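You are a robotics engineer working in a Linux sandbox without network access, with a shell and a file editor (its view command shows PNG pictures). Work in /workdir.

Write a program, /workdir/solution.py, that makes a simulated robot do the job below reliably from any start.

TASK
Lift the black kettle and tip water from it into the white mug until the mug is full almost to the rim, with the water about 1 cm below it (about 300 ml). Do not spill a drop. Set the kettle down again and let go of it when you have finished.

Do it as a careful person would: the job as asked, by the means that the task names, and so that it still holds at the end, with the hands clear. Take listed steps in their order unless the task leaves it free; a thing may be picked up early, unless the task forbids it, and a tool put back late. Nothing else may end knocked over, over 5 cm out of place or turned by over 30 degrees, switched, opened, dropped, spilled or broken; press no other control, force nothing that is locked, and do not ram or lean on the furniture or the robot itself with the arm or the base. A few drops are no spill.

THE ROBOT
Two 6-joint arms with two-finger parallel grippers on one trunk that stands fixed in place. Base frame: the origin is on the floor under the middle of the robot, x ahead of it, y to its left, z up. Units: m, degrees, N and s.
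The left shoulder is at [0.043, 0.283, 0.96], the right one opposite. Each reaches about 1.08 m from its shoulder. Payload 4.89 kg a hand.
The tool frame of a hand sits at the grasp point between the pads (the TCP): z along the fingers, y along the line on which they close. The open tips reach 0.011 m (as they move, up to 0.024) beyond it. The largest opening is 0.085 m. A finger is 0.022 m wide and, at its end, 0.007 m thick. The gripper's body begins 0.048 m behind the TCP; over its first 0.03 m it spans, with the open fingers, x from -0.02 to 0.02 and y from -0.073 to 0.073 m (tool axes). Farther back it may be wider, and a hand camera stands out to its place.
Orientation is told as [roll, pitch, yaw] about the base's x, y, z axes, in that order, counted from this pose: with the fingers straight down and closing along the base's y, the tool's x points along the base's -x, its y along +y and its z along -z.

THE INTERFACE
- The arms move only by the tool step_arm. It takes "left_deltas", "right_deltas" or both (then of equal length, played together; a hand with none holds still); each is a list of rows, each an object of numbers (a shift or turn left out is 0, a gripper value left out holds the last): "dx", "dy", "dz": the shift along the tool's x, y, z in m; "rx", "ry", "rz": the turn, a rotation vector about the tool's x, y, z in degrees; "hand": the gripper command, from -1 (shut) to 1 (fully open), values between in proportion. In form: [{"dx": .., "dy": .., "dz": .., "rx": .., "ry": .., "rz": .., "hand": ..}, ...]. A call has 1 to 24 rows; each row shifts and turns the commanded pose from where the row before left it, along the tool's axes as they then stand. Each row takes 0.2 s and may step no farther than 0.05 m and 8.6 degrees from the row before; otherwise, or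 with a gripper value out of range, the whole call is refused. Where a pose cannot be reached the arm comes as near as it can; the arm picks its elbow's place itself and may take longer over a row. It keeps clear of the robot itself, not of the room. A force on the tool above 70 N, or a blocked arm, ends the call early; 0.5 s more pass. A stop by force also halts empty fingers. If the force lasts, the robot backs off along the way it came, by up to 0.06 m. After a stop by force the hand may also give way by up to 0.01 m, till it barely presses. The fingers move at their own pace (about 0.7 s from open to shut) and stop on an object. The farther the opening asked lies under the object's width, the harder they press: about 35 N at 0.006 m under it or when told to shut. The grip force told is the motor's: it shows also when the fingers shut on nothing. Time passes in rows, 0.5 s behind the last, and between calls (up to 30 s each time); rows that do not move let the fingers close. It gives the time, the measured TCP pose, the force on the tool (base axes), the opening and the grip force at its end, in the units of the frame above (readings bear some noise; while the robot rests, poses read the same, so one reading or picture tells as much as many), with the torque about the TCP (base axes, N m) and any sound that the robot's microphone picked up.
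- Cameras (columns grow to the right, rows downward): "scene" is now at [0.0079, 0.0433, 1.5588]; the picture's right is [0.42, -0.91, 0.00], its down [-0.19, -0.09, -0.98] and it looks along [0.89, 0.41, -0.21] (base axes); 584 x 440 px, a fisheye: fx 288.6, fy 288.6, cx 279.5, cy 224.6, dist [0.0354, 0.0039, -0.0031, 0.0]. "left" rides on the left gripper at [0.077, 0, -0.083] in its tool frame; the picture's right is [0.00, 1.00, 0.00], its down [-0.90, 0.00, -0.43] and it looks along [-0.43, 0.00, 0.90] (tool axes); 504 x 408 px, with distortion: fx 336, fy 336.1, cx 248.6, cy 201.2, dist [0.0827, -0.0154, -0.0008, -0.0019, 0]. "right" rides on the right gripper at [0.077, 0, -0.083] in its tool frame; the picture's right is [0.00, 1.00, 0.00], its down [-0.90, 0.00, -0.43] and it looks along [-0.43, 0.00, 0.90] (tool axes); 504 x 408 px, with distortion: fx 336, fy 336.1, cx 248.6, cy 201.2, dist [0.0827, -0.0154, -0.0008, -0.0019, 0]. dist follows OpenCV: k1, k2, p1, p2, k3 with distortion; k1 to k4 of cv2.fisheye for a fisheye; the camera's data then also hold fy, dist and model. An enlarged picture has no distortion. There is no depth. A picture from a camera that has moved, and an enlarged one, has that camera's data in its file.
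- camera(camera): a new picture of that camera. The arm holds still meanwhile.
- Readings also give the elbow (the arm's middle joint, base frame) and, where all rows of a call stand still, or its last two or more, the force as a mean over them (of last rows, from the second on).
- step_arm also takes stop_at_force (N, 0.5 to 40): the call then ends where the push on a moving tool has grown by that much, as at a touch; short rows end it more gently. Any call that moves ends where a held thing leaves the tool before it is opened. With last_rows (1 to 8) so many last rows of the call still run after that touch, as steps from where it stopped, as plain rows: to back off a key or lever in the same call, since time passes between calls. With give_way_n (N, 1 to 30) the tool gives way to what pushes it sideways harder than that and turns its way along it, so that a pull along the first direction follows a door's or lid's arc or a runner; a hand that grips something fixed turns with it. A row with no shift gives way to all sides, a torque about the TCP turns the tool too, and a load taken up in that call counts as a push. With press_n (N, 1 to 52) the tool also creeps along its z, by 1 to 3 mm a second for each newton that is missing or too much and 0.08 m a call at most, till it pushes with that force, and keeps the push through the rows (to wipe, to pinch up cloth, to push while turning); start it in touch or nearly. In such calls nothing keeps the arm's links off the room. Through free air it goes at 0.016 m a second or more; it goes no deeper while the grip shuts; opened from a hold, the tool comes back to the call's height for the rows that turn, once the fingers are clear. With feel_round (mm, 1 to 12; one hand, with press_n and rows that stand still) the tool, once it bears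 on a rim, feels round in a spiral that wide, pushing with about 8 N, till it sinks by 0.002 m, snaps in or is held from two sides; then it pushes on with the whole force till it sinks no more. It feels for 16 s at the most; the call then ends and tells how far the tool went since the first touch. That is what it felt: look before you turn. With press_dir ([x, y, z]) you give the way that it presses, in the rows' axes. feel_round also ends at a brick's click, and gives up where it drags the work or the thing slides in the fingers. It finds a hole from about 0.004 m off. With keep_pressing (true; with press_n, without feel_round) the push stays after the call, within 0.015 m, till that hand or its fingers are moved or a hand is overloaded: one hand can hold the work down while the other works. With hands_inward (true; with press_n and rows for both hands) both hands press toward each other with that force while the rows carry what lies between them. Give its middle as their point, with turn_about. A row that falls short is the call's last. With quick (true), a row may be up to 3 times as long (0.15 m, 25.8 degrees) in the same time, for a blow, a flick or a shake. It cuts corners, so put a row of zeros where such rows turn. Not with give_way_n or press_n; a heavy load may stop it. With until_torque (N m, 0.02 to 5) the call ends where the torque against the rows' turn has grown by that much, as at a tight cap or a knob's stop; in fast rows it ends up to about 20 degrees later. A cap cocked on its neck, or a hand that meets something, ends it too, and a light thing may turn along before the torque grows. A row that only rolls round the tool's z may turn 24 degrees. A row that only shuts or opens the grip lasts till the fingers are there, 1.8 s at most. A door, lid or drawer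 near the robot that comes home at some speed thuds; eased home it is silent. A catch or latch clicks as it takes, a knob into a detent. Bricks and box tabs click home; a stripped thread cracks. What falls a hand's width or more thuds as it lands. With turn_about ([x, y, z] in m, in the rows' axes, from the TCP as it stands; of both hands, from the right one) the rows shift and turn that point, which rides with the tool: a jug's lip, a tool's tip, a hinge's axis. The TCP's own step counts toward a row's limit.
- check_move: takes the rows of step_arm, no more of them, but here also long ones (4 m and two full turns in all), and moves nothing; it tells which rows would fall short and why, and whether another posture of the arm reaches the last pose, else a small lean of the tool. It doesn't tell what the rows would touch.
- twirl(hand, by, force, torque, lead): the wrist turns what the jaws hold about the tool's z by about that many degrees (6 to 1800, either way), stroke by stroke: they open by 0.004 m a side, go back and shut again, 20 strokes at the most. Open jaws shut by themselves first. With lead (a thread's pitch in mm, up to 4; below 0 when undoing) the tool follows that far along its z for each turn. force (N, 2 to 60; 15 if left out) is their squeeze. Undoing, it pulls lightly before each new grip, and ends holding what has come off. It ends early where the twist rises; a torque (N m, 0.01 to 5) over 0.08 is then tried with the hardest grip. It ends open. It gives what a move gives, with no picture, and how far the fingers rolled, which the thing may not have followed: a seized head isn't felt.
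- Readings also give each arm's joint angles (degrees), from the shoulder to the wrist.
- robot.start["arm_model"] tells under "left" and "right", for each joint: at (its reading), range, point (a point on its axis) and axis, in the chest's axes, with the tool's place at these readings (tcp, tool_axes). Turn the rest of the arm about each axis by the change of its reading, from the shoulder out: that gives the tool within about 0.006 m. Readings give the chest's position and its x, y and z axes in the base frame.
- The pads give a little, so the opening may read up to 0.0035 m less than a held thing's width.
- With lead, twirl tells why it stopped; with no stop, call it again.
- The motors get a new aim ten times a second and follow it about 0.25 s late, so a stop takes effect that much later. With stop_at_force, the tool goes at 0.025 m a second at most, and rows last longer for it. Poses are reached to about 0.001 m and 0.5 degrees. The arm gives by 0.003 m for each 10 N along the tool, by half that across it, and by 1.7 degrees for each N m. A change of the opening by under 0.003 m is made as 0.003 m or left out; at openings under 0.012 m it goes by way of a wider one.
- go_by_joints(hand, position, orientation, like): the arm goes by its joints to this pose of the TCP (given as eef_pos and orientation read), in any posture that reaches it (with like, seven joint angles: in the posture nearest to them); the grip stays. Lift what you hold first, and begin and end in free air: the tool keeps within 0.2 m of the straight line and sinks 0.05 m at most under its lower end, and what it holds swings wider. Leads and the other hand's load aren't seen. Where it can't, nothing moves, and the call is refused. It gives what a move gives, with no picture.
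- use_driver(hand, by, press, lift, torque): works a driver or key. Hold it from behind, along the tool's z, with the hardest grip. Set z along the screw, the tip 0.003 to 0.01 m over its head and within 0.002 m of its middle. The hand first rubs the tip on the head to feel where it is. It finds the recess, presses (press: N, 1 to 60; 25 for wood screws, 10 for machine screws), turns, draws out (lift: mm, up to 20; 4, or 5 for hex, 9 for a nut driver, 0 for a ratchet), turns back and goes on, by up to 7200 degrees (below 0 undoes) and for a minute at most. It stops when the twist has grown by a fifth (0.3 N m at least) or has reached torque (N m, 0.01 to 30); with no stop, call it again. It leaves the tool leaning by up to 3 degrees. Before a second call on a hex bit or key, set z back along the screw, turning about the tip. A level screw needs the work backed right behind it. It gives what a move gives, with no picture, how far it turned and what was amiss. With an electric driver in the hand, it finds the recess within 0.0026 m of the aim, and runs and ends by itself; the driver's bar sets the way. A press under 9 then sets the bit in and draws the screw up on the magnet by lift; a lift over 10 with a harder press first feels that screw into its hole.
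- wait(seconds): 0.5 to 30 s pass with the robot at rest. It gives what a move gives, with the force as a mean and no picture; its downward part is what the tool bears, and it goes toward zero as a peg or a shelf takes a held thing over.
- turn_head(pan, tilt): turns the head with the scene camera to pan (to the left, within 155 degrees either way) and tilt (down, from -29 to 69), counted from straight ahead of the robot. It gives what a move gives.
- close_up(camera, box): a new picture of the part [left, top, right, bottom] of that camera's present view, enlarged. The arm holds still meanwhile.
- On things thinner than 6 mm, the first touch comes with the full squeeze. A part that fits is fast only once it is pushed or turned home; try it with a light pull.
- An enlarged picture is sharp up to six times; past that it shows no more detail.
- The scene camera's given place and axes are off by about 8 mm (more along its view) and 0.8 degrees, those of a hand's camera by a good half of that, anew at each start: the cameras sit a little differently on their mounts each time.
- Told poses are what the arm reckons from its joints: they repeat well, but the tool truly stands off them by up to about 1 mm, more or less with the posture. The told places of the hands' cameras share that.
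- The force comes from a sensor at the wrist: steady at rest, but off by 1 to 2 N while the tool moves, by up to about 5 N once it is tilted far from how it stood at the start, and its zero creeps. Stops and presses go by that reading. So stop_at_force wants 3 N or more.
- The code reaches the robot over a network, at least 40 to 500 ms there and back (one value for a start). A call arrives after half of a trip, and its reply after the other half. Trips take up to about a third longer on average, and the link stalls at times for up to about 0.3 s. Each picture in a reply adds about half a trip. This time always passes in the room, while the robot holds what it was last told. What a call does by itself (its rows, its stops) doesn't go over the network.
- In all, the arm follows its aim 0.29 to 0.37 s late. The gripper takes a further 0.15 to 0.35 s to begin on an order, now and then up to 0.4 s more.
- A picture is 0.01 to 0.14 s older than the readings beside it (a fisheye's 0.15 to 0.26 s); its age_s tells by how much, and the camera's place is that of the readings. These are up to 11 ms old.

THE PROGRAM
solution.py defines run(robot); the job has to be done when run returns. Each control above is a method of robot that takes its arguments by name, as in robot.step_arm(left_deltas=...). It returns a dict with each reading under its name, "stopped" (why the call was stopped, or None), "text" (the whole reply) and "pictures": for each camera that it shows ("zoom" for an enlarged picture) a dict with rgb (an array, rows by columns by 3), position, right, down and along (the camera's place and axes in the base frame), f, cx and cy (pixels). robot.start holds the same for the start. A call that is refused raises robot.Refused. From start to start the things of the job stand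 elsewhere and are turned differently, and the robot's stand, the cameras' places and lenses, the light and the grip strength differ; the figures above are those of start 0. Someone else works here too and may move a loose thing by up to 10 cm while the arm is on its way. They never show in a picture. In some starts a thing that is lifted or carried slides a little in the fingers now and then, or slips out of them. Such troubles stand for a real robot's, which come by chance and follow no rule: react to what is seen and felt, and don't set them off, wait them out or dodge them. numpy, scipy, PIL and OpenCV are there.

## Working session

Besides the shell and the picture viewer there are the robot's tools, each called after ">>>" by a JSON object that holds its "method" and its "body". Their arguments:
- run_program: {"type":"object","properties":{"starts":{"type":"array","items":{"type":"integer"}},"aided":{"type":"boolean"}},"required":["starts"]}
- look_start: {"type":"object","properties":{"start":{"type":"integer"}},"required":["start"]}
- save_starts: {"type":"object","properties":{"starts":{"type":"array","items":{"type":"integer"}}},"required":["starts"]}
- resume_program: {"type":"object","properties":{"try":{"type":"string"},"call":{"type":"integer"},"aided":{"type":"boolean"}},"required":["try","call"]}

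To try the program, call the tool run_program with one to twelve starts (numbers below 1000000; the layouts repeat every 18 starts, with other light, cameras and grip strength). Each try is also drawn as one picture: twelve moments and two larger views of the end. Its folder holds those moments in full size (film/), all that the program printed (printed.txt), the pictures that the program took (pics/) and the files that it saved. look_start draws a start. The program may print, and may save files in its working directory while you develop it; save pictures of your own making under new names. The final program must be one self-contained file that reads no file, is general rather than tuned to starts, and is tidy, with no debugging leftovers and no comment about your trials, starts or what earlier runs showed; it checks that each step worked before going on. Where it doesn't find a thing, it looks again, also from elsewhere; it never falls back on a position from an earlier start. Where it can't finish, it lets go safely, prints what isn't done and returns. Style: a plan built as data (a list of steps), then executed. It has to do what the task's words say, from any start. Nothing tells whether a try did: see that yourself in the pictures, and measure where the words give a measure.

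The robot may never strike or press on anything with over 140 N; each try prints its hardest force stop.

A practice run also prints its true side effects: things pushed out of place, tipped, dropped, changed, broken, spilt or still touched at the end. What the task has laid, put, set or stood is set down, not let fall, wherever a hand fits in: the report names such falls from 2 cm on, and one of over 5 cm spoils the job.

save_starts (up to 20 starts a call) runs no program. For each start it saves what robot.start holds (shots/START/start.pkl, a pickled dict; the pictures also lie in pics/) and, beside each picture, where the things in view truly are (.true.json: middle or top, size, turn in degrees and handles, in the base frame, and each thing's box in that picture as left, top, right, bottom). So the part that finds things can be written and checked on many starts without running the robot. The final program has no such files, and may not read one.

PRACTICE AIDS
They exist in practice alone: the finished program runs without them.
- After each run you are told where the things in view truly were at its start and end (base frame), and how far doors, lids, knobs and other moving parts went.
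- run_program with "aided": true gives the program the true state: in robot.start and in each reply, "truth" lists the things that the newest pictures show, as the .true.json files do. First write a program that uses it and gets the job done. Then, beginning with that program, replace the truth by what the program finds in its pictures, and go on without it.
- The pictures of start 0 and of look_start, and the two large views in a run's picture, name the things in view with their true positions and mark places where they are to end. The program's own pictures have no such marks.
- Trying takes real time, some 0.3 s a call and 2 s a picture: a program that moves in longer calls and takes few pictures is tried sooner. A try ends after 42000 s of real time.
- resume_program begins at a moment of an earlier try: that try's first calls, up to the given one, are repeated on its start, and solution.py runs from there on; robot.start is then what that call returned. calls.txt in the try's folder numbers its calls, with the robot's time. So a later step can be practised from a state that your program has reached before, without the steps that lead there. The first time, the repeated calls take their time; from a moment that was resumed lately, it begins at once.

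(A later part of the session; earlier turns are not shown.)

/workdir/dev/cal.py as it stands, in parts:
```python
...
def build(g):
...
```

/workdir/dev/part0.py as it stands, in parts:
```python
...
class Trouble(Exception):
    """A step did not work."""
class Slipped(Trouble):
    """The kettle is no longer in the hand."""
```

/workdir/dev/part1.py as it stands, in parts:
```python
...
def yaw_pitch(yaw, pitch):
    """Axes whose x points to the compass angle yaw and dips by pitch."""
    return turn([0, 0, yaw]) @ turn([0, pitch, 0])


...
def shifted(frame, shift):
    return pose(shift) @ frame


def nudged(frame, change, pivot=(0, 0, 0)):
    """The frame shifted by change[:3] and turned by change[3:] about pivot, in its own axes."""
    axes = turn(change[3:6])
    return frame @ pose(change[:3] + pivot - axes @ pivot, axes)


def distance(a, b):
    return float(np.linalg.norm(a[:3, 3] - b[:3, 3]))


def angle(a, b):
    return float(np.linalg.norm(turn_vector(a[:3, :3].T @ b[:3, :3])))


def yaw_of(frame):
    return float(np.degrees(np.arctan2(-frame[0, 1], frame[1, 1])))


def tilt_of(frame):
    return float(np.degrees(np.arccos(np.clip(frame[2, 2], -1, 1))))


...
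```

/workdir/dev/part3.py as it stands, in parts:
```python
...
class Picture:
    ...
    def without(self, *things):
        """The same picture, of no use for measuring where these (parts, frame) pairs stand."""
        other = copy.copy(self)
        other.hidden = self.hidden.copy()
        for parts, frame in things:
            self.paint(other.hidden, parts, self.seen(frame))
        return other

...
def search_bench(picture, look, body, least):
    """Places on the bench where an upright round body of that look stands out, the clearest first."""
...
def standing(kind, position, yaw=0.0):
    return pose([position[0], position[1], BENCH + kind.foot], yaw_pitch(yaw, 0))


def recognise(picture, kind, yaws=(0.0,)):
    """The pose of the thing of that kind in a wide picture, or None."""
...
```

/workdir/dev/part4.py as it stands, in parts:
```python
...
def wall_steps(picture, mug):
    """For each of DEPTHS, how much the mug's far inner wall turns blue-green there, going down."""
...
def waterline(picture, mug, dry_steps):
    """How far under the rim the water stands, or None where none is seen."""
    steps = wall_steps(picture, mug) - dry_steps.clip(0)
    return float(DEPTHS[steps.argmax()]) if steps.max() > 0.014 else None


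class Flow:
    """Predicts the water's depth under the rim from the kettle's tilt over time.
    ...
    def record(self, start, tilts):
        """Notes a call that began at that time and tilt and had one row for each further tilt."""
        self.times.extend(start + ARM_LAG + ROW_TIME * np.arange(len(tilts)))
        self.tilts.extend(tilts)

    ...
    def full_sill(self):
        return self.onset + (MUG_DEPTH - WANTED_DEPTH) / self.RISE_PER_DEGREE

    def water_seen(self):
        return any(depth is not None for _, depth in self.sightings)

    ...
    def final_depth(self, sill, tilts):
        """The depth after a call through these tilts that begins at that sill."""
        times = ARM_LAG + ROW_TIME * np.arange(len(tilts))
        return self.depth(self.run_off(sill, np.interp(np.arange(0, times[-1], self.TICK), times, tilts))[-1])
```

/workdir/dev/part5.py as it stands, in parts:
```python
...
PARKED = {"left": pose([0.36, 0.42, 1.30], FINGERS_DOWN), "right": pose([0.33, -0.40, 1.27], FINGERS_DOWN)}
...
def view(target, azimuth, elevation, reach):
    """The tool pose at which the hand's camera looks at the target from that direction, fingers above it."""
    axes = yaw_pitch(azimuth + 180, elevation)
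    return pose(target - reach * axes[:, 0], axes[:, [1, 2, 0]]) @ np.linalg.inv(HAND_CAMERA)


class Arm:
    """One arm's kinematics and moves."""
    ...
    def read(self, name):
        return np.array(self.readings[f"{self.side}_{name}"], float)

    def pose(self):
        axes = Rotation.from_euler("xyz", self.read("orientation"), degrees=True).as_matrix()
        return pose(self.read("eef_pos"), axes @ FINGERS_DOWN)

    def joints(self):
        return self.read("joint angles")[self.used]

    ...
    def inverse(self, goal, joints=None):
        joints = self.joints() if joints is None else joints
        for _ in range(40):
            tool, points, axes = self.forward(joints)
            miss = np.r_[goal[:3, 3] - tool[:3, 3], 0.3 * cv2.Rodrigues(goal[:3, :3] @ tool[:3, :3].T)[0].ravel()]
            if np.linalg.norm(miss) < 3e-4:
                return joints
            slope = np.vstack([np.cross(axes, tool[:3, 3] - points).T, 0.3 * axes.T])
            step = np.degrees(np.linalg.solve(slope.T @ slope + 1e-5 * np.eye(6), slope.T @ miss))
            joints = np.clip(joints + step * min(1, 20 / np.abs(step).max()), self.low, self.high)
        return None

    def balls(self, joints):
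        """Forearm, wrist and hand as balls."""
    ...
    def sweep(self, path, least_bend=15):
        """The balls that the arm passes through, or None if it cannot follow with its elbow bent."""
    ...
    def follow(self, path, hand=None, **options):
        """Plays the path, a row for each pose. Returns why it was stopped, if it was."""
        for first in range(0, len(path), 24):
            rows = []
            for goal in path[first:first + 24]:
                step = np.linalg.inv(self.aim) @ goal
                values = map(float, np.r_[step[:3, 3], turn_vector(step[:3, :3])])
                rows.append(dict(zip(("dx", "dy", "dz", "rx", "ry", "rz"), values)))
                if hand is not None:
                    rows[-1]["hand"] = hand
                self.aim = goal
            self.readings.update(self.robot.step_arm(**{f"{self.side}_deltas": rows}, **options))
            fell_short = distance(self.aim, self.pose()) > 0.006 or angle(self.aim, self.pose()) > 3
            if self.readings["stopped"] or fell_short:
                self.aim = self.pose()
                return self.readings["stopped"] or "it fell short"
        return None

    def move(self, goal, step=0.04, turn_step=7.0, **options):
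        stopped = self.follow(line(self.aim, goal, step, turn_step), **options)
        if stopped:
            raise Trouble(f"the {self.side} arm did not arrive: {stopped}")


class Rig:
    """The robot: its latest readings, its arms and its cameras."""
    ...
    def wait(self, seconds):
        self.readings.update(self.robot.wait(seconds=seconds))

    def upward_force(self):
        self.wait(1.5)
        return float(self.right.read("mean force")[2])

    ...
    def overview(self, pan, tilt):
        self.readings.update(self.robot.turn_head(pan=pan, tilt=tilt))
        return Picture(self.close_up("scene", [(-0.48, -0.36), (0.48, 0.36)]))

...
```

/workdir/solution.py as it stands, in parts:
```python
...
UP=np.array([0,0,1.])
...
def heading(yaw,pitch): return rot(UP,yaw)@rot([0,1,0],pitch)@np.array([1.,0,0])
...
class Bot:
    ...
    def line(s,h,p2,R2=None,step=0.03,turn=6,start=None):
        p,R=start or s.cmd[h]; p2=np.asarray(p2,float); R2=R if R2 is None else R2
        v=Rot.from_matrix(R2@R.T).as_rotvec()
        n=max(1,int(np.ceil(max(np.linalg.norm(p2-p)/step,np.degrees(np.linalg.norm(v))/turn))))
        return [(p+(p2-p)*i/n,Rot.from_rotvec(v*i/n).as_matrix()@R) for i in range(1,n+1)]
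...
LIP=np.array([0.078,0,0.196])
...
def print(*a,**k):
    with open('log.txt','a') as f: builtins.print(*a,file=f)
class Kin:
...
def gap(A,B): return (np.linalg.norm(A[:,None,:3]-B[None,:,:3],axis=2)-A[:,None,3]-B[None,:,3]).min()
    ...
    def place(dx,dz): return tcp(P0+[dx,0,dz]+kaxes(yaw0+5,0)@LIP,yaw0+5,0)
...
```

```bash
cd /workdir/dev; python3 - <<'EOF'
s=open('part5.py').read()
old=s[s.index("            fell_short = "):s.index("        return None\n\n    def move")]
s=s.replace(old,'''            short = max(distance(self.aim, self.pose()) / 0.002, angle(self.aim, self.pose()))
            if self.readings["stopped"] or short > 1:
                self.aim = self.pose()
            if self.readings["stopped"] or short > 3:
                return self.readings["stopped"] or "it fell short"
''')
open('part5.py','w').write(s)
EOF
cat > part6.py <<'EOF'
# ---------------------------------------------------------------- the job

HEAD_VIEWS = [(-3, 36), (15, 32), (-20, 40), (0, 48), (30, 36)]
# Views for the left camera, the best first: azimuth, elevation, distance.
MUG_VIEWS = [(130, 48, 0.39), (180, 45, 0.38), (155, 50, 0.40), (110, 52, 0.40), (195, 45, 0.42), (165, 35, 0.50)]
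KETTLE_VIEWS = [(165, 30, 0.45), (135, 32, 0.42), (150, 38, 0.48), (180, 35, 0.52)]
LOOSE_IN_HAND = np.array([0.006, 0.005, 0.006, 3.0, 5.0, 3.0])


class Job:
    """What is known of the scene, and the steps that work on it."""

    def __init__(self, robot):
        self.rig = Rig(robot)
        self.left, self.right = self.rig.left, self.rig.right
        self.kettle = self.mug = self.base = None    # poses on the bench
        self.other_mugs = []
        self.held = None                             # the kettle's pose in the tool frame
        self.weight = self.upright_yaw = self.pour_yaw = self.pour_azimuth = None
        self.flow = self.depth = self.dry_steps = None

    # ---- looking

    def in_hand(self):
        return self.right.pose() @ self.held

    def right_side(self):
        """The right arm and what it holds, as balls."""
        balls = self.right.balls(self.right.joints())
        return balls if self.held is None else np.vstack([balls, kettle_balls(self.in_hand())])

    def move_camera(self, goal):
        """Takes the left hand to the goal, clear of the right arm. Tells whether it got there."""
        if distance(self.left.aim, goal) < 0.004 and angle(self.left.aim, goal) < 1:
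            return True
        others = self.right_side()
        least = min(0.02, gap(self.left.balls(self.left.joints()), others) - 0.002)
        for via in ([], [shifted(self.left.aim, [-0.05, 0.12, 0.05])], [PARKED["left"]]):
            stops = [self.left.aim, *via, goal]
            path = [p for a, b in zip(stops, stops[1:]) for p in line(a, b, 0.04, 7)]
            swept = self.left.sweep(path)
            if swept is not None and gap(swept, others) > least:
                return self.left.follow(path) is None
        return False

    def park_camera(self):
        if not self.move_camera(PARKED["left"]):
            self.left.move(PARKED["left"])

    def around(self, kind):
        """What else is known to stand where it could hide a thing of that kind, or blend with it."""
        things = [] if self.held is None else [(KETTLE_PARTS, self.in_hand())]
        return things + ([] if kind is A_MUG or self.mug is None else [([CUP], self.mug)])

    def inspect(self, kind, expected, direction):
        """Looks for the thing from one direction: its pose and a close picture of it, or None."""
        if not self.move_camera(view(expected[:3, 3] + kind.middle * UP, *direction)):
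            return None
        found = recognise(self.rig.picture().without(*self.around(kind)), kind, [yaw_of(expected)])
        if found is None and kind.yaw_spread:
            found = recognise(self.rig.picture().without(*self.around(kind)), kind, range(0, 360, 30))
        if found is None:
            return None
        picture = self.rig.picture(found[:3, 3] + kind.middle * UP, kind.radius).without(*self.around(kind))
        found, support = track([picture], kind.thing, found, [0.006, 0.006, 0.005, 0.4, 0.4, kind.yaw_spread / 3])
        return (standing(kind, found[:3, 3], yaw_of(found)), picture) if support > FOUND else None

    def locate(self, name, kind, expected, directions, count=1):
        """Looks from one direction after another until the thing was seen so many times."""
        sights = []
        for direction in directions:
            sight = self.inspect(kind, sights[-1][0] if sights else expected, direction)
            sights += [sight] if sight else []
            if len(sights) == count:
                return sights
        raise Trouble(f"the {name} was not found")

    def kettle_picture(self):
        return self.rig.picture(place(self.in_hand(), KETTLE_MIDDLE), 0.17).without(
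            ([CUP], self.mug), ([PLATE], self.base))

    def watch_kettle(self, views, earlier=()):
        """Measures how the kettle sits in the hand, from the first of the views that shows it."""
        for goal in views:
            if self.move_camera(goal):
                picture = self.kettle_picture()
                for looseness in (LOOSE_IN_HAND, 2.5 * LOOSE_IN_HAND):
                    found, support = track([picture, *earlier], KETTLE, self.in_hand(), looseness, HANDLE_GRIP)
                    if support > FOUND:
                        self.held = np.linalg.inv(self.right.pose()) @ found
                        return picture
        self.check_grip()
        raise Trouble("the kettle was not seen in the hand")

    def watch_mug(self):
        """Measures the mug from where the camera is: its pose as seen, or None if it is not there."""
        picture = self.rig.picture(self.mug[:3, 3] + A_MUG.middle * UP, A_MUG.radius).without(*self.around(A_MUG))
        found, support = track([picture], MUG, self.mug, [0.005, 0.005, 0.002, 0.3, 0.3, 0])
        return found if support > FOUND else None

    def base_views(self):
        return [view(self.base[:3, 3] + 0.13 * UP, *direction) for direction in KETTLE_VIEWS]

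    # ---- holding the kettle

    def gripping(self):
        return 0.015 < self.right.read("gripper_width") < 0.04

    def check_grip(self):
        if not self.gripping():
            self.held = None
            raise Slipped("the kettle slipped out of the hand")

    def tool_for(self, kettle):
        return kettle @ np.linalg.inv(self.held)

    def carry(self, kettle, step=0.012, turn_step=3.0):
        stopped = self.right.follow([self.tool_for(k) for k in line(self.right.aim @ self.held, kettle, step, turn_step)])
        self.check_grip()
        if stopped:
            raise Trouble(f"the kettle did not arrive: {stopped}")

    def over_base(self, height):
        """The kettle upright over its seat, drawn towards the robot only as far as the arm's reach demands."""
        for back in np.linspace(0, 0.4 * max(height - 0.02, 0), 5):
            kettle = standing(A_KETTLE, self.base[:2, 3] - [back, 0], self.upright_yaw)
            kettle = shifted(kettle, height * UP)
            if self.right.sweep([self.tool_for(kettle)]) is not None:
                break
        return kettle

    def over_mug(self, tilt, floor=LOW_CLUTTER, yaw=None):
        """The kettle at that tilt with its lip over the mug, as low as is safe."""
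        yaw = self.pour_yaw if yaw is None else yaw
        axes, rim = yaw_pitch(yaw, tilt), self.mug[:3, 3] + MUG_HEIGHT * UP
        lip = rim - LIP_SHORT_OF_MIDDLE * heading(yaw) + LIP_OVER_RIM * UP
        skin = (KETTLE_SKIN - LIP) @ axes.T + lip
        posts = [(rim, MUG_RADIUS + 0.006, rim[2] + 0.008), (rim, MUG_HANDLE_REACH + 0.003, rim[2])]
        posts += [(other[:3, 3], MUG_HANDLE_REACH + 0.012, rim[2] + 0.015) for other in self.other_mugs]
        lowest = np.max([np.where(np.linalg.norm((skin - at)[:, :2], axis=1) < radius, max(top, floor), floor)
                         for at, radius, top in posts], axis=0)
        return pose(lip - axes @ LIP + max(0, np.max(lowest - skin[:, 2])) * UP, axes)

    def pour_view(self, azimuth):
        return view(self.mug[:3, 3] + (MUG_HEIGHT + 0.02) * UP, azimuth, 44, 0.39)

    def side_views(self):
        target = self.mug[:3, 3] + (MUG_HEIGHT + 0.11) * UP - 0.05 * heading(self.pour_yaw)
        azimuths = sorted(range(110, 201, 15), key=lambda a: abs(a - self.pour_yaw - 60))
        return [view(target, azimuth, 28, 0.48) for azimuth in azimuths]

    # ---- the steps

    def survey(self):
        self.park_camera()
        self.right.move(PARKED["right"])
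        self.kettle = self.mug = None
        for pan, tilt in HEAD_VIEWS:
            picture = self.rig.overview(pan, tilt)
            if self.mug is None:
                self.mug = recognise(picture, A_MUG)
            if self.kettle is None:
                self.kettle = recognise(picture.without(*self.around(A_KETTLE)), A_KETTLE, range(0, 360, 30))
            if self.both_found():
                break

    def both_found(self):
        return self.kettle is not None and self.mug is not None

    def measure(self):
        """Looks at mug and kettle from two sides each, which also tells how the camera sits on its mount."""
        mugs = self.locate("mug", A_MUG, self.mug, MUG_VIEWS, count=2)
        self.mug = mugs[-1][0]
        kettles = self.locate("kettle", A_KETTLE, self.kettle, KETTLE_VIEWS, count=2)
        self.kettle = kettles[-1][0]

        def placed(x):
            return shifted(self.mug, [*x[6:8], 0]), nudged(self.kettle, np.r_[x[8:10], 0, 0, 0, x[10]])

        def sightings(x):
            return [(picture, kind.thing, np.linalg.inv(nudged(picture.told, x[:6])) @ frame)
                    for sights, kind, frame in zip((mugs, kettles), (A_MUG, A_KETTLE), placed(x))
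                    for _, picture in sights]

        x, support = fit(sightings, np.r_[self.rig.mount, np.zeros(5)], [0.005] * 3 + [0.5] * 3 + [0.02] * 4 + [5],
                         (0.02, 0.015, 0.012, 0.008, 0.005, 0.003, 0.002, 0.002))
        if min(support) < 0.35:
            raise Trouble("the views of mug and kettle do not agree")
        self.rig.mount, (self.mug, self.kettle) = x[:6], placed(x)

    def grip_pose(self):
        """From the side and a little above, with one finger through the handle under its top arm."""
        for swing in range(0, 36, 5):
            axes = yaw_pitch(swing - 90, 30)[:, [2, 1, 0]] * [-1, 1, 1]
            grip = self.kettle @ pose(HANDLE_GRIP + 0.005 * axes[:, 2], axes)
            if self.right.sweep([grip @ pose([0, 0, -0.2]), shifted(grip, 0.02 * UP)]) is not None:
                return grip
        raise Trouble("the kettle's handle is out of reach")

    def handle_in_reach(self):
        return self.grip_pose() is not None

    def take_handle(self):
        self.move_camera(view(self.kettle[:3, 3] + A_KETTLE.middle * UP, *KETTLE_VIEWS[0]))
        for _ in range(TRIES):
            before = self.kettle
            self.right.move(shifted(self.grip_pose() @ pose([0, 0, -0.2]), 0.03 * UP), hand=HANDLE_OPENING)
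            self.right.move(self.grip_pose() @ pose([0, 0, -0.1]), 0.02)
            self.kettle = self.locate("kettle", A_KETTLE, self.kettle, KETTLE_VIEWS)[0][0]
            if distance(before, self.kettle) < 0.015:
                break
        grip = self.grip_pose()
        self.right.move(grip @ pose([0, 0, -0.06]), 0.02)
        self.right.move(grip, 0.005, stop_at_force=15)
        self.weight = self.rig.upward_force()
        self.right.follow([grip], hand=-1)
        if self.gripping():
            self.held = np.linalg.inv(self.right.pose()) @ self.kettle
            self.base = standing(A_BASE, self.kettle[:3, 3])

    def lift(self):
        self.upright_yaw = yaw_of(self.kettle)
        self.carry(shifted(self.in_hand(), 0.02 * UP), 0.004)
        self.weight -= self.rig.upward_force()
        if self.weight < 5:
            raise Slipped("the hand does not bear the kettle")
        self.watch_kettle(self.base_views())
        self.upright_yaw = yaw_of(self.in_hand())
        self.raise_off_base()

    def raise_off_base(self):
        for height in (0.06, ABOVE_MUGS - BENCH - SEAT_HEIGHT):
            self.carry(self.over_base(height), 0.01, 2)
        self.watch_kettle(self.base_views())

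    def hangs_free(self):
        return self.gripping() and self.in_hand()[2, 3] > ABOVE_MUGS - 0.02 and tilt_of(self.in_hand()) < 15

    def choose_side(self):
        """Finds the mug anew, and the side from which the lip gets lowest with the camera clear of the other arm."""
        self.mug = self.locate("mug", A_MUG, self.mug, MUG_VIEWS)[0][0]
        self.other_mugs = [other for other in search_bench(self.rig.picture(), "coloured", CUP, 0.1)
                           if distance(other, self.mug) > 2 * MUG_RADIUS]
        cameras = {azimuth: self.left.sweep([self.pour_view(azimuth)]) for azimuth in range(100, 201, 10)}
        options = []
        for yaw in range(60, 181, 10):
            high = [self.over_mug(tilt, ABOVE_MUGS, yaw) for tilt in (35, READY_TILT)]
            low = [self.over_mug(tilt, yaw=yaw) for tilt in (READY_TILT, 70, 80, 95)]
            arm = self.right.sweep([self.tool_for(k) for k in high + low], least_bend=20)
            if arm is None:
                continue
            taken = np.vstack([self.right.sweep([self.tool_for(k) for k in low]), *map(kettle_balls, low)])
            drop = place(low[1], LIP)[2] - BENCH - MUG_HEIGHT
            for azimuth, camera in cameras.items():
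                if camera is not None and abs(azimuth - yaw) <= 50 and gap(camera, taken) > 0.025:
                    cost = 1000 * (drop + max(0, 0.06 - gap(camera, taken)))
                    options.append((cost + 0.05 * (abs(yaw - 130) + abs(azimuth - yaw - 30)), yaw, azimuth))
        self.pour_yaw, self.pour_azimuth = min(options)[1:] if options else (None, None)

    def side_chosen(self):
        return self.pour_yaw is not None

    def bring_over_mug(self):
        self.park_camera()
        for tilt in (35, READY_TILT):
            self.carry(self.over_mug(tilt, ABOVE_MUGS + 0.015))
        self.watch_kettle(self.side_views())

    def mug_still_there(self):
        found = self.watch_mug()
        return found is not None and distance(found, self.mug) < 0.012

    def aim_spout(self):
        """Lowers the spout and sets it over the mug as both are seen from the side and from the front."""
        self.carry(self.over_mug(READY_TILT), 0.006, 1.5)
        side = self.watch_kettle(self.side_views())
        self.watch_kettle([self.pour_view(self.pour_azimuth + d) for d in (0, -10, 10, -20)], [side])
        found = self.watch_mug()
        if found is None or distance(found, self.mug) > 0.012:
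            raise Trouble("the mug has moved")
        self.mug = found
        self.carry(self.over_mug(READY_TILT), 0.004, 1)

    def lip_over_mug(self):
        lip = place(self.in_hand(), LIP) - self.mug[:3, 3]
        return np.linalg.norm(lip[:2]) < LIP_SHORT_OF_MIDDLE + 0.005 and lip[2] > MUG_HEIGHT

    def tip(self, tilts):
        """Turns the kettle about its lip from the first of these tilts through the others."""
        stopped = self.right.follow([self.tool_for(self.over_mug(tilt)) for tilt in tilts[1:]])
        began = self.rig.readings["t"] - CALL_TAIL - ROW_TIME * (len(tilts) - 1)
        self.flow.record(began, tilts)
        self.check_grip()
        if stopped:
            raise Trouble(f"the kettle did not tip as told: {stopped}")
        return began

    def mug_picture(self):
        picture = self.rig.picture(self.mug[:3, 3] + (MUG_HEIGHT + 0.01) * UP, 0.10)
        return picture, picture.without(([BODY, LID, SPOUT, FITTINGS[0]], self.in_hand()))

    def pour(self):
        self.flow = self.flow or Flow(self.weight)
        ready = self.right.aim @ self.held
        tilt, ended = tilt_of(ready), self.rig.readings["t"]
        wall = self.mug_picture()[1]
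        if self.dry_steps is None:
            self.dry_steps = wall_steps(wall, self.mug)
        tilts = ramp(tilt, max(tilt, self.flow.sill(ended) - 5), 1.5)
        pause = self.tip(tilts) - ended
        for _ in range(TRIES):
            tilts = self.pour_once(tilts[-1], pause)
            self.rig.wait(1.0)
            self.depth = waterline(self.mug_picture()[1], self.mug, self.dry_steps)
            if self.depth is None or self.full():
                break
            self.flow.see(self.rig.readings["t"], self.depth)
            tilts = ramp(tilts[-1], self.flow.sill(self.rig.readings["t"]) - 3, 1.5)
            self.tip(tilts)

    def pour_once(self, tilt, pause):
        """Tips on and looks by turns; the last call tips back, timed so that the water ends as wanted."""
        flow, ended = self.flow, self.rig.readings["t"]
        waited = 0.0
        while True:
            sill = flow.sill(ended + waited)
            most = max(tilt, min(flow.full_sill() + 2.0, MOST_TILT))
            course = np.minimum(tilt + 0.6 * np.arange(17), most)
            endings = [[*course[:rows + 1], *(course[rows] - 2.0 * np.arange(1, 9))] for rows in range(17)]
            depths = np.array([flow.final_depth(sill, tilts) for tilts in endings])
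            needed = int(np.abs(depths - WANTED_DEPTH).argmin()) if depths[-1] < WANTED_DEPTH else 99
            rows = 5 + int(np.clip((sill - tilt) / 0.6, 0, 10))
            spare = needed - (CALL_TAIL + pause) / ROW_TIME - 2
            lost = not flow.water_seen() and tilt > flow.guess + 12
            if lost or tilt >= MOST_TILT:
                self.tip(endings[0])
                return endings[0]
            if spare < 1:
                self.tip(endings[needed])
                return endings[needed]
            tilts = course[:int(min(rows, spare)) + 1]
            began = self.tip(tilts)
            pause = began - ended if waited else pause
            tilt, ended, waited = tilts[-1], self.rig.readings["t"], pause
            whole, wall = self.mug_picture()
            flow.see(ended + 0.35 * pause - wall.age, waterline(wall, self.mug, self.dry_steps))

    def full(self):
        return self.depth is not None and self.depth < WANTED_DEPTH + DEPTH_TOLERANCE

    def take_back(self):
        """Tips the kettle back, raises it clear of the mugs and carries it upright over its base."""
        self.check_grip()
        now = self.in_hand()
        if tilt_of(now) > READY_TILT + 2:
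            self.tip(ramp(tilt_of(now), READY_TILT, 2.0))
            self.rig.wait(2.0)
        self.park_camera()
        now = self.in_hand()
        if tilt_of(now) > 20:
            for tilt in (tilt_of(now), 35):
                self.carry(self.over_mug(tilt, ABOVE_MUGS + 0.015), 0.008, 2)
        elif now[2, 3] < ABOVE_MUGS - 0.02:
            self.raise_off_base()
        self.carry(self.over_base(ABOVE_MUGS - BENCH - SEAT_HEIGHT + 0.01))
        self.watch_kettle(self.base_views())

    def set_down(self):
        if self.in_hand()[2, 3] > BENCH + 0.09:
            self.base = self.locate("kettle's base", A_BASE, self.base, [(az, el + 9, d + 0.05) for az, el, d in KETTLE_VIEWS])[0][0]
            self.carry(self.over_base(ABOVE_MUGS - BENCH - SEAT_HEIGHT), 0.008, 2)
        for height in (0.06, 0.02):
            self.carry(self.over_base(height), 0.008, 2)
            self.watch_kettle(self.base_views())
        self.carry(self.over_base(0.012), 0.004, 1)
        self.lower_by_feel(0.02)
        self.watch_kettle(self.base_views())

    def lower_by_feel(self, most=0.16):
        """Lowers the kettle until something bears it."""
        for _ in range(int(np.ceil(most / 0.04))):
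            goal = shifted(self.right.aim, -min(most, 0.04) * UP)
            if self.right.follow(line(self.right.aim, goal, 0.002, 1), stop_at_force=8):
                break

    def seated(self, kettle=None):
        kettle = self.in_hand() if kettle is None else kettle
        off = kettle[:3, 3] - self.base[:3, 3] - SEAT_HEIGHT * UP
        return np.linalg.norm(off[:2]) < 0.008 and off[2] < 0.003 and tilt_of(kettle) < 3

    def let_go(self):
        """Opens the hand only as far as the handle's loop allows and draws it straight back."""
        if self.held is not None:
            self.kettle, self.held = self.in_hand(), None
        if self.kettle is not None and distance(self.right.pose(), self.kettle @ pose(HANDLE_GRIP)) < 0.12:
            self.right.follow([self.right.aim], hand=HANDLE_OPENING)
            self.right.move(self.right.aim @ pose([0, 0, -0.06]), 0.005, stop_at_force=15)
            self.right.move(shifted(self.right.aim @ pose([0, 0, -0.12]), 0.03 * UP), 0.03)

    def hand_empty(self):
        return self.right.read("gripper_width") > 0.04

    def withdraw(self):
        self.right.move(PARKED["right"])
        self.park_camera()


def kettle_balls(kettle):
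    return np.column_stack([place(kettle, np.outer([0.04, 0.10, 0.17], UP)), np.full(3, 0.085)])


def ramp(start, end, step):
    return np.linspace(start, end, 1 + max(1, int(np.ceil(abs(end - start) / step))))


EOF
cat > part7.py <<'EOF'
# ---------------------------------------------------------------- the plan

# act does the step and worked checks it. After trouble the plan goes on at the step named by retry,
# and after trouble in every try at the one named by give_up.
Step = namedtuple("Step", "name text act worked retry give_up")

PLAN = [
    Step("survey", "find the kettle and the white mug", Job.survey, Job.both_found, "survey", "withdraw"),
    Step("measure", "measure kettle and mug", Job.measure, Job.handle_in_reach, "survey", "withdraw"),
    Step("take", "take the kettle's handle", Job.take_handle, Job.gripping, "survey", "let go"),
    Step("lift", "lift the kettle", Job.lift, Job.hangs_free, "take back", "take back"),
    Step("choose", "choose a side to pour from", Job.choose_side, Job.side_chosen, "choose", "take back"),
    Step("bring", "bring the kettle over the mug", Job.bring_over_mug, Job.mug_still_there, "choose", "take back"),
    Step("aim", "aim the spout", Job.aim_spout, Job.lip_over_mug, "choose", "take back"),
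    Step("pour", "fill the mug", Job.pour, Job.full, "aim", "take back"),
    Step("take back", "carry the kettle back", Job.take_back, Job.hangs_free, "take back", "set down"),
    Step("set down", "set the kettle on its base", Job.set_down, Job.seated, "set down", "let go"),
    Step("let go", "let go of the kettle", Job.let_go, Job.hand_empty, "let go", "withdraw"),
    Step("withdraw", "take the hands clear", Job.withdraw, Job.hand_empty, "withdraw", None),
]


def run(robot):
    job, names = Job(robot), [step.name for step in PLAN]
    done, failures, name = set(), Counter(), names[0]
    while name is not None:
        index = names.index(name)
        step = PLAN[index]
        try:
            step.act(job)
            if not step.worked(job):
                raise Trouble("the check failed")
            done.add(name)
            name = names[index + 1] if index + 1 < len(PLAN) else None
        except (Trouble, robot.Refused) as trouble:
            print(f"Could not {step.text}: {trouble}")
            failures[name] += 1
            name = step.retry if failures[name] < TRIES else step.give_up
    missing = [step.text for step in PLAN if step.name not in done]
    print("Not done: " + "; ".join(missing) if missing else
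          f"Done: the water stands {1000 * job.depth:.0f} mm under the rim.")
EOF
cat > hooks.py <<'EOF'


# ======== DEV HOOKS
import pickle, time, traceback
np.set_printoptions(precision=4, suppress=True, linewidth=200)
_log = open("log.txt", "w", buffering=1)
def log(*a): print(*a, file=_log)
_KP={('kettle','centre'):[-0.031,0,0.098],('kettle','handles'):[-0.125,0,0.113],('kettle lid','pivot'):[-0.062,0,0.199],('kettle lid','handles'):[0.013,0,0.222],('kettle lid','centre'):[-0.003,0,0.199],('kettle switch','pivot'):[-0.036,0.063,0.022],('kettle switch','centre'):[-0.055,0.097,0.022]}
def _tk(tr):
    A=[];B=[]
    for t in tr or []:
        for (n,f),q in _KP.items():
            if t['name']==n and f in t: A.append(q); B.append(t[f][0] if f=='handles' else t[f])
    if len(A)<4: return None
    A=np.array(A);B=np.array(B); R=Rotation.align_vectors(B-B.mean(0),A-A.mean(0))[0].as_matrix()
    return pose(B.mean(0)-R@A.mean(0),R)
def _kd(K):
    if K is None: return 'None'
    y,t,r=Rotation.from_matrix(K[:3,:3]).as_euler('ZYX',degrees=True)
    return 'foot %s y%.1f t%.1f r%.1f lip %s'%(K[:3,3].round(4),y,t,r,place(K,LIP).round(4))
_data=[]; _state={'job':None,'truth':None,'step':''}
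def _close_up(self,camera,slopes,_f=Rig.close_up):
    orig=self.robot
    class R:
        start=orig.start
        def close_up(s,**k):
            r=orig.close_up(**k); _state['truth']=r.get('truth'); return r
    self.robot=R()
    try: d=_f(self,camera,slopes)
    finally: self.robot=orig
    j=_state['job']
    _data.append(dict(step=_state['step'],pic=d,truth=_state['truth'],read={k:v for k,v in self.readings.items() if k not in('pictures','text','truth','arm_model')},mount=self.mount.copy(),mug=j.mug,held=j.held,base=j.base))
    return d
Rig.close_up=_close_up
def _wrap(cls,name,after):
    f=getattr(cls,name)
    def g(self,*a,**k):
        r=f(self,*a,**k); after(self,r,*a); return r
    setattr(cls,name,g)
_wrap(Job,'watch_kettle',lambda j,r,*a: log('   watch',_kd(j.in_hand()),'| true',_kd(_tk(_state['truth'])),'w',j.right.read('gripper_width'),j.right.read('grip_force')))
_wrap(Job,'inspect',lambda j,r,*a: log('   inspect',a[0].middle,a[2],None if r is None else (r[0][:2,3],round(yaw_of(r[0]),1))))
_wrap(Job,'move_camera',lambda j,r,*a: r or log('   camera move refused',a[0][:3,3]))
_wrap(Job,'tip',lambda j,r,*a: log('   tip %.2f..%.2f'%(r,j.rig.readings['t']),np.round(a[0],1).tolist(),'F',j.right.read('ft_force'),j.right.read('grip_force')))
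_wrap(Flow,'see',lambda f,r,*a: log('   see t %.2f'%a[0],a[1],'onset %.2f (guess %.2f)'%(f.onset,f.guess),'true',_kd(_tk(_state['truth']))))
def _follow(self,path,hand=None,_f=Arm.follow,**k):
    r=_f(self,path,hand,**k)
    if r: log('   follow',self.side,r[:110])
    return r
Arm.follow=_follow
def _track(pictures,thing,*a,_f=track,**k):
    r=_f(pictures,thing,*a,**k); _state.setdefault('sup',[]).append(round(r[1],2)); return r
track=_track
def _logged(step):
    def act(j):
        _state['job']=j; _state['step']=step.name; _state['sup']=[]; log('STEP',step.name,j.rig.readings['t'])
        if DRY and step.name=='pour':
            j.flow=Flow(j.weight); j.mug_picture(); j.depth=0.0; log('   guess',j.flow.guess); return
        try: step.act(j)
        except Trouble as e: log('   TROUBLE',e); raise
        finally: log('   support',_state['sup'][-14:])
        if step.name in('survey','measure'): log('   mug',None if j.mug is None else j.mug[:2,3],'kettle',_kd(j.kettle),'mount',j.rig.mount)
        if step.name=='lift': log('   weight',j.weight)
        if step.name=='choose': log('   yaw',j.pour_yaw,j.pour_azimuth,'mug',j.mug[:2,3],'others',[o[:2,3].round(3).tolist() for o in j.other_mugs])
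        if step.name in('aim','pour'): log('   mug',j.mug[:3,3],'depth',j.depth)
        if step.name=='set down': log('   base',j.base[:2,3])
    return step._replace(act=act)
PLAN=[_logged(s) for s in PLAN]
_run=run
def run(robot):
    try: _run(robot)
    finally:
        j=_state['job']; log('END',j.rig.readings['t'])
        for d in _data:
            d['pic']=dict(d['pic']); d['pic']['png']=cv2.imencode('.png',d['pic'].pop('rgb'))[1]
        pickle.dump(dict(data=_data,flow=None if j.flow is None else j.flow.__dict__),open('data2.pkl','wb'))
EOF
cat > build.sh <<'EOF'
#!/bin/bash
# build.sh final | dry | wet
cd /workdir/dev; cat part[0-7].py > ../solution.py
case $1 in
 dry) cat hooks.py >> ../solution.py; echo "DRY=True" >> ../solution.py;;
 wet) cat hooks.py >> ../solution.py; echo "DRY=False" >> ../solution.py;;
esac
[ -n "$2" ] && cat $2 >> ../solution.py
cd ..; python3 -m pyflakes solution.py 2>/dev/null; python3 -m py_compile solution.py; wc -l solution.py
EOF
chmod +x build.sh; ./build.sh dry
```

```text
1169 solution.py
```

>>> {"method": "run_program", "body": {"starts": [37], "aided": true}}

```text
start 37: the program ran to its end; ended at 150 s after 72 calls; force stops 0; side effects: none; picture: runs/012_start37/film.png
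truly, at the start (base frame, m): kettle middle [1.03, 0.077, 0.994], turned -90.0 degrees; mug middle [0.792, 0.141, 0.927], turned 17.0 degrees; microwave power dial middle [0.62, 0.397, 1.074], turned to 180.0 degrees (shut 0.0, open 180.0); microwave timer dial middle [0.62, 0.397, 0.977], turned to -0.0 degrees (shut 0.0, open 300.0)
truly, at the end (base frame, m): kettle middle [1.031, 0.076, 0.994], turned -84.0 degrees; mug middle [0.792, 0.141, 0.927], turned 17.0 degrees; microwave power dial middle [0.62, 0.397, 1.074], turned to 180.0 degrees (shut 0.0, open 180.0); microwave timer dial middle [0.62, 0.397, 0.977], turned to -0.0 degrees (shut 0.0, open 300.0)
truly, parts that move: microwave power dial turns from 0 (shut) to 180 (open) degrees: 180 at the start, 180 to 180 on the way, 180 at the end; microwave timer dial turns from 0 (shut) to 300 (open) degrees: -0 at the start, -0 to -0 on the way, -0 at the end; kettle lid turns from 0 (shut) to 82 (open) degrees: -0 at the start, -0 to -0 on the way, -0 at the end; microwave door turns from 0 (shut) to 100 (open) degrees: 0 at the start, 0 to 0 on the way, 0 at the end; kettle switch turns from 0 (shut) to 14 (open) degrees: 0 at the start, 0 to 0 on the way, 0 at the end; microwave turntable turns from 0 (shut) to 90 (open) degrees: 0 at the start, 0 to 0 on the way, 0 at the end
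Done: the water stands 0 mm under the rim.
```

```bash
cd /workdir; cat runs/012_start37/log.txt
```

```text
STEP survey 0.0
   support [0.87, 0.49, 0.54, 0.7, 0.71, 0.71, 0.37, 0.54, 0.53, 0.37, 0.35, 0.27, 0.44]
   mug [0.8063 0.1405] kettle foot [1.0615 0.1133 0.896 ] y90.2 t0.0 r0.0 lip [1.0611 0.1913 1.092 ] mount [0. 0. 0. 0. 0. 0.]
STEP measure 6.2
   inspect 0.05 (130, 48, 0.39) (array([0.7784, 0.1346]), 0.0)
   inspect 0.05 (180, 45, 0.38) (array([0.779 , 0.1374]), 0.0)
   inspect 0.1 (165, 30, 0.45) (array([1.0375, 0.1069]), 90.1)
   inspect 0.1 (135, 32, 0.42) (array([1.0354, 0.104 ]), 90.2)
   support [0.96, 0.96, 0.98, 1.0, 0.84, 0.87, 0.81, 0.84]
   mug [0.7754 0.1358] kettle foot [1.0296 0.1081 0.896 ] y90.0 t0.0 r0.0 lip [1.0296 0.1861 1.092 ] mount [-0.002   0.0006 -0.012  -0.4833  0.0521  0.2895]
STEP take 24.5
   inspect 0.1 (165, 30, 0.45) (array([1.0296, 0.1078]), 90.0)
   support [0.85, 0.87]
STEP lift 46.9
   watch foot [1.015  0.088  0.9073] y96.2 t5.9 r5.0 lip [1.0214 0.187  1.0934] | true foot [1.0153 0.088  0.9074] y96.1 t5.8 r5.0 lip [1.0219 0.1867 1.0936] w 0.0317 21.2
   watch foot [0.9971 0.0974 0.9996] y99.0 t3.4 r3.5 lip [0.9949 0.1876 1.1903] | true foot [0.9977 0.0973 0.9995] y98.9 t3.4 r3.5 lip [0.9958 0.1874 1.1903] w 0.0333 21.9
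   support [0.91, 0.89]
   weight 14.1
STEP choose 59.3
   inspect 0.05 (130, 48, 0.39) (array([0.7741, 0.1367]), 0.0)
   support [0.98, 0.98]
   yaw 130 160 mug [0.7741 0.1367] others []
STEP bring 62.4
   watch foot [0.8864 0.0018 1.0769] y129.4 t42.8 r1.0 lip [0.7683 0.1512 1.1677] | true foot [0.8872 0.0028 1.0775] y129.0 t42.7 r0.8 lip [0.7697 0.1523 1.1687] w 0.0244 22.1
   support [0.92]
STEP aim 79.4
   watch foot [ 0.9084 -0.0219  0.9794] y129.0 t52.8 r-0.6 lip [0.7789 0.1348 1.0359] | true foot [ 0.9091 -0.0221  0.9792] y129.0 t52.9 r-0.4 lip [0.7801 0.1351 1.0352] w 0.0238 21.0
   watch foot [ 0.9088 -0.0221  0.9793] y128.8 t52.8 r-0.6 lip [0.7798 0.135  1.0355] | true foot [ 0.9102 -0.023   0.9786] y128.9 t53.1 r-0.5 lip [0.7808 0.1342 1.0339] w 0.0238 21.3
   support [0.98, 0.88, 1.0]
   mug [0.7744 0.1363 0.8818] depth None
STEP pour 92.7
   guess 69.52
STEP take back 92.7
   watch foot [1.0034 0.0696 0.9936] y98.8 t13.1 r1.7 lip [0.9909 0.1895 1.1667] | true foot [1.0051 0.0693 0.9935] y98.6 t13.2 r1.6 lip [0.9924 0.1895 1.1664] w 0.0287 22.0
   support [0.92]
STEP set down 112.8
   inspect 0.01 (165, 39, 0.5) (array([1.0289, 0.1086]), -0.0)
   watch foot [1.0229 0.0946 0.948 ] y97.5 t4.7 r1.5 lip [1.0157 0.1883 1.1369] | true foot [1.0234 0.0945 0.948 ] y97.5 t4.7 r1.6 lip [1.0166 0.1883 1.1369] w 0.0314 21.9
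   watch foot [1.0242 0.1037 0.915 ] y96.8 t0.9 r1.3 lip [1.0189 0.1847 1.1097] | true foot [1.0247 0.1037 0.9152] y96.7 t1.0 r1.1 lip [1.0191 0.1849 1.1098] w 0.0317 22.3
   follow right stopped in row 11 (right hand): the force on the tool changed by as much as was asked; the commanded pose now 
   watch foot [1.028  0.1074 0.8956] y95.8 t-0.1 r0.0 lip [1.0201 0.1848 1.0917] | true foot [1.0281 0.1077 0.8963] y95.7 t-0.2 r0.0 lip [1.0205 0.1848 1.0925] w 0.0317 21.6
   support [0.91, 0.88, 0.9, 0.89, 0.9]
   base [1.0289 0.1086]
STEP let go 132.5
   support []
STEP withdraw 141.8
   support []
END 149.9
```

```bash
cd /workdir/dev; python3 - <<'EOF'
s=open('part6.py').read()
def rep(a,b):
    global s
    assert s.count(a)==1,(s.count(a),a); s=s.replace(a,b)
rep('''        self.held = None                             # the kettle's pose in the tool frame
''','''        self.held = self.held_upright = None         # the kettle's pose in the tool frame
''')
rep('''        self.upright_yaw = yaw_of(self.kettle)
        self.carry(shifted(self.in_hand(), 0.02 * UP), 0.004)
''','''        self.upright_yaw, self.held_upright = yaw_of(self.kettle), self.held
        for height in (0.02, 0.04):
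            self.carry(self.over_base(height), 0.004)
''')
rep('''        for height in (0.06, ABOVE_MUGS - BENCH - SEAT_HEIGHT):
            self.carry(self.over_base(height), 0.01, 2)
        self.watch_kettle(self.base_views())
''','''        for height in (0.07, CARRY_LIFT):
            self.carry(self.over_base(height), 0.01, 2)
        self.watch_kettle(self.base_views())
        self.held_upright = self.held
''')
rep('''            self.raise_off_base()
        self.carry(self.over_base(ABOVE_MUGS - BENCH - SEAT_HEIGHT + 0.01))
''','''            self.raise_off_base()
        self.held = self.held_upright    # upright, it sags in the hand again
        self.carry(self.over_base(CARRY_LIFT))
''')
rep('''            self.carry(self.over_base(ABOVE_MUGS - BENCH - SEAT_HEIGHT), 0.008, 2)
        for height in (0.06, 0.02):
            self.carry(self.over_base(height), 0.008, 2)
            self.watch_kettle(self.base_views())
''','''            self.carry(self.over_base(CARRY_LIFT), 0.008, 2)
        for height in (0.06, 0.02, 0.02, 0.02):
            goal = self.over_base(height)
            self.carry(goal, 0.008, 2)
            self.watch_kettle(self.base_views())
            if height < 0.03 and distance(goal, self.in_hand()) < 0.003:
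                break
''')
rep("LOOSE_IN_HAND = ","CARRY_LIFT = ABOVE_MUGS + 0.01 - BENCH - SEAT_HEIGHT\nLOOSE_IN_HAND = ")
rep("(MUG_HEIGHT + 0.01) * UP, 0.10)","(MUG_HEIGHT + 0.035) * UP, 0.12)")
rep("return 0.015 < self.right.read","return 0.015 < self.right.read")
open('part6.py','w').write(s)
EOF
./build.sh wet
```

```text
1176 solution.py
```

>>> {"method": "run_program", "body": {"starts": [37,38,42,45], "aided": true}}

```text
start 37: the program ran to its end; ended at 186 s after 93 calls; force stops 0; side effects: none; picture: runs/013_start37/film.png
truly, at the start (base frame, m): kettle middle [1.03, 0.077, 0.994], turned -90.0 degrees; mug middle [0.792, 0.141, 0.927], turned 17.0 degrees; microwave power dial middle [0.62, 0.397, 1.074], turned to 180.0 degrees (shut 0.0, open 180.0); microwave timer dial middle [0.62, 0.397, 0.977], turned to -0.0 degrees (shut 0.0, open 300.0)
truly, at the end (base frame, m): kettle middle [1.031, 0.079, 0.994], turned -84.0 degrees; mug middle [0.792, 0.141, 0.927], turned 17.0 degrees; microwave power dial middle [0.62, 0.397, 1.074], turned to 180.0 degrees (shut 0.0, open 180.0); microwave timer dial middle [0.62, 0.397, 0.977], turned to -0.0 degrees (shut 0.0, open 300.0)
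truly, parts that move: microwave power dial turns from 0 (shut) to 180 (open) degrees: 180 at the start, 180 to 180 on the way, 180 at the end; microwave timer dial turns from 0 (shut) to 300 (open) degrees: -0 at the start, -0 to -0 on the way, -0 at the end; kettle lid turns from 0 (shut) to 82 (open) degrees: -0 at the start, -0 to -0 on the way, -0 at the end; microwave door turns from 0 (shut) to 100 (open) degrees: 0 at the start, 0 to 0 on the way, 0 at the end; kettle switch turns from 0 (shut) to 14 (open) degrees: 0 at the start, 0 to 0 on the way, 0 at the end; microwave turntable turns from 0 (shut) to 90 (open) degrees: 0 at the start, 0 to 0 on the way, 0 at the end
Done: the water stands 12 mm under the rim.

start 38: the program ran to its end; ended at 160 s after 89 calls; force stops 0; side effects: none; picture: runs/013_start38/film.png
truly, at the start (base frame, m): kettle middle [1.03, 0.027, 0.994], turned -90.0 degrees; mug middle [0.775, 0.016, 0.927], turned -55.0 degrees; microwave power dial middle [0.62, 0.347, 1.074], turned to 180.0 degrees (shut 0.0, open 180.0); microwave timer dial middle [0.62, 0.347, 0.977], turned to -0.0 degrees (shut 0.0, open 300.0); microwave door middle [0.648, 0.576, 1.021], turned to 0.0 degrees (shut 0.0, open 100.0)
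truly, at the end (base frame, m): kettle middle [1.031, 0.029, 0.994], turned -84.0 degrees; mug middle [0.775, 0.016, 0.927], turned -55.0 degrees; microwave power dial middle [0.62, 0.347, 1.074], turned to 180.0 degrees (shut 0.0, open 180.0); microwave timer dial middle [0.62, 0.347, 0.977], turned to -0.0 degrees (shut 0.0, open 300.0); microwave door middle [0.648, 0.576, 1.021], turned to 0.0 degrees (shut 0.0, open 100.0)
truly, parts that move: microwave power dial turns from 0 (shut) to 180 (open) degrees: 180 at the start, 180 to 180 on the way, 180 at the end; microwave timer dial turns from 0 (shut) to 300 (open) degrees: -0 at the start, -0 to -0 on the way, -0 at the end; microwave door turns from 0 (shut) to 100 (open) degrees: 0 at the start, 0 to 0 on the way, 0 at the end; kettle lid turns from 0 (shut) to 82 (open) degrees: -0 at the start, -0 to -0 on the way, -0 at the end; kettle switch turns from 0 (shut) to 14 (open) degrees: 0 at the start, 0 to 0 on the way, 0 at the end; microwave turntable turns from 0 (shut) to 90 (open) degrees: 0 at the start, 0 to 0 on the way, 0 at the end
Done: the water stands 12 mm under the rim.

start 42: the program ran to its end; ended at 155 s after 92 calls; force stops 0; side effects: none; picture: runs/013_start42/film.png
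truly, at the start (base frame, m): kettle middle [0.98, 0.027, 0.994], turned -90.0 degrees; mug middle [0.823, -0.024, 0.927], turned -74.0 degrees; microwave power dial middle [0.57, 0.347, 1.074], turned to 180.0 degrees (shut 0.0, open 180.0); microwave timer dial middle [0.57, 0.347, 0.977], turned to -0.0 degrees (shut 0.0, open 300.0)
truly, at the end (base frame, m): kettle middle [0.982, 0.028, 0.994], turned -86.0 degrees; mug middle [0.823, -0.024, 0.927], turned -74.0 degrees; microwave power dial middle [0.57, 0.347, 1.074], turned to 180.0 degrees (shut 0.0, open 180.0); microwave timer dial middle [0.57, 0.347, 0.977], turned to -0.0 degrees (shut 0.0, open 300.0); microwave door middle [0.598, 0.576, 1.021], turned to 0.0 degrees (shut 0.0, open 100.0)
truly, parts that move: microwave power dial turns from 0 (shut) to 180 (open) degrees: 180 at the start, 180 to 180 on the way, 180 at the end; microwave timer dial turns from 0 (shut) to 300 (open) degrees: -0 at the start, -0 to -0 on the way, -0 at the end; microwave door turns from 0 (shut) to 100 (open) degrees: 0 at the start, 0 to 0 on the way, 0 at the end; kettle lid turns from 0 (shut) to 82 (open) degrees: -0 at the start, -0 to -0 on the way, -0 at the end; kettle switch turns from 0 (shut) to 14 (open) degrees: 0 at the start, 0 to 0 on the way, 0 at the end; microwave turntable turns from 0 (shut) to 90 (open) degrees: 0 at the start, 0 to 0 on the way, 0 at the end
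Could not take the hands clear: the right arm did not arrive: it fell short
Done: the water stands 12 mm under the rim.

start 45: the program ran to its end; ended at 143 s after 89 calls; force stops 0; side effects: none; picture: runs/013_start45/film.png
truly, at the start (base frame, m): kettle middle [0.98, 0.077, 0.994], turned -90.0 degrees; mug middle [0.728, 0.058, 0.927], turned 133.0 degrees; microwave power dial middle [0.57, 0.397, 1.074], turned to 180.0 degrees (shut 0.0, open 180.0); microwave timer dial middle [0.57, 0.397, 0.977], turned to -0.0 degrees (shut 0.0, open 300.0)
truly, at the end (base frame, m): kettle middle [0.982, 0.077, 0.994], turned -84.0 degrees; mug middle [0.728, 0.058, 0.927], turned 133.0 degrees; microwave power dial middle [0.57, 0.397, 1.074], turned to 180.0 degrees (shut 0.0, open 180.0); microwave timer dial middle [0.57, 0.397, 0.977], turned to -0.0 degrees (shut 0.0, open 300.0); microwave door middle [0.598, 0.626, 1.021], turned to 0.0 degrees (shut 0.0, open 100.0)
truly, parts that move: microwave power dial turns from 0 (shut) to 180 (open) degrees: 180 at the start, 180 to 180 on the way, 180 at the end; microwave timer dial turns from 0 (shut) to 300 (open) degrees: -0 at the start, -0 to -0 on the way, -0 at the end; microwave door turns from 0 (shut) to 100 (open) degrees: 0 at the start, 0 to 0 on the way, 0 at the end; kettle lid turns from 0 (shut) to 82 (open) degrees: -0 at the start, -0 to -0 on the way, -0 at the end; kettle switch turns from 0 (shut) to 14 (open) degrees: 0 at the start, 0 to 0 on the way, 0 at the end; microwave turntable turns from 0 (shut) to 90 (open) degrees: 0 at the start, 0 to 0 on the way, 0 at the end
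Done: the water stands 12 mm under the rim.
```

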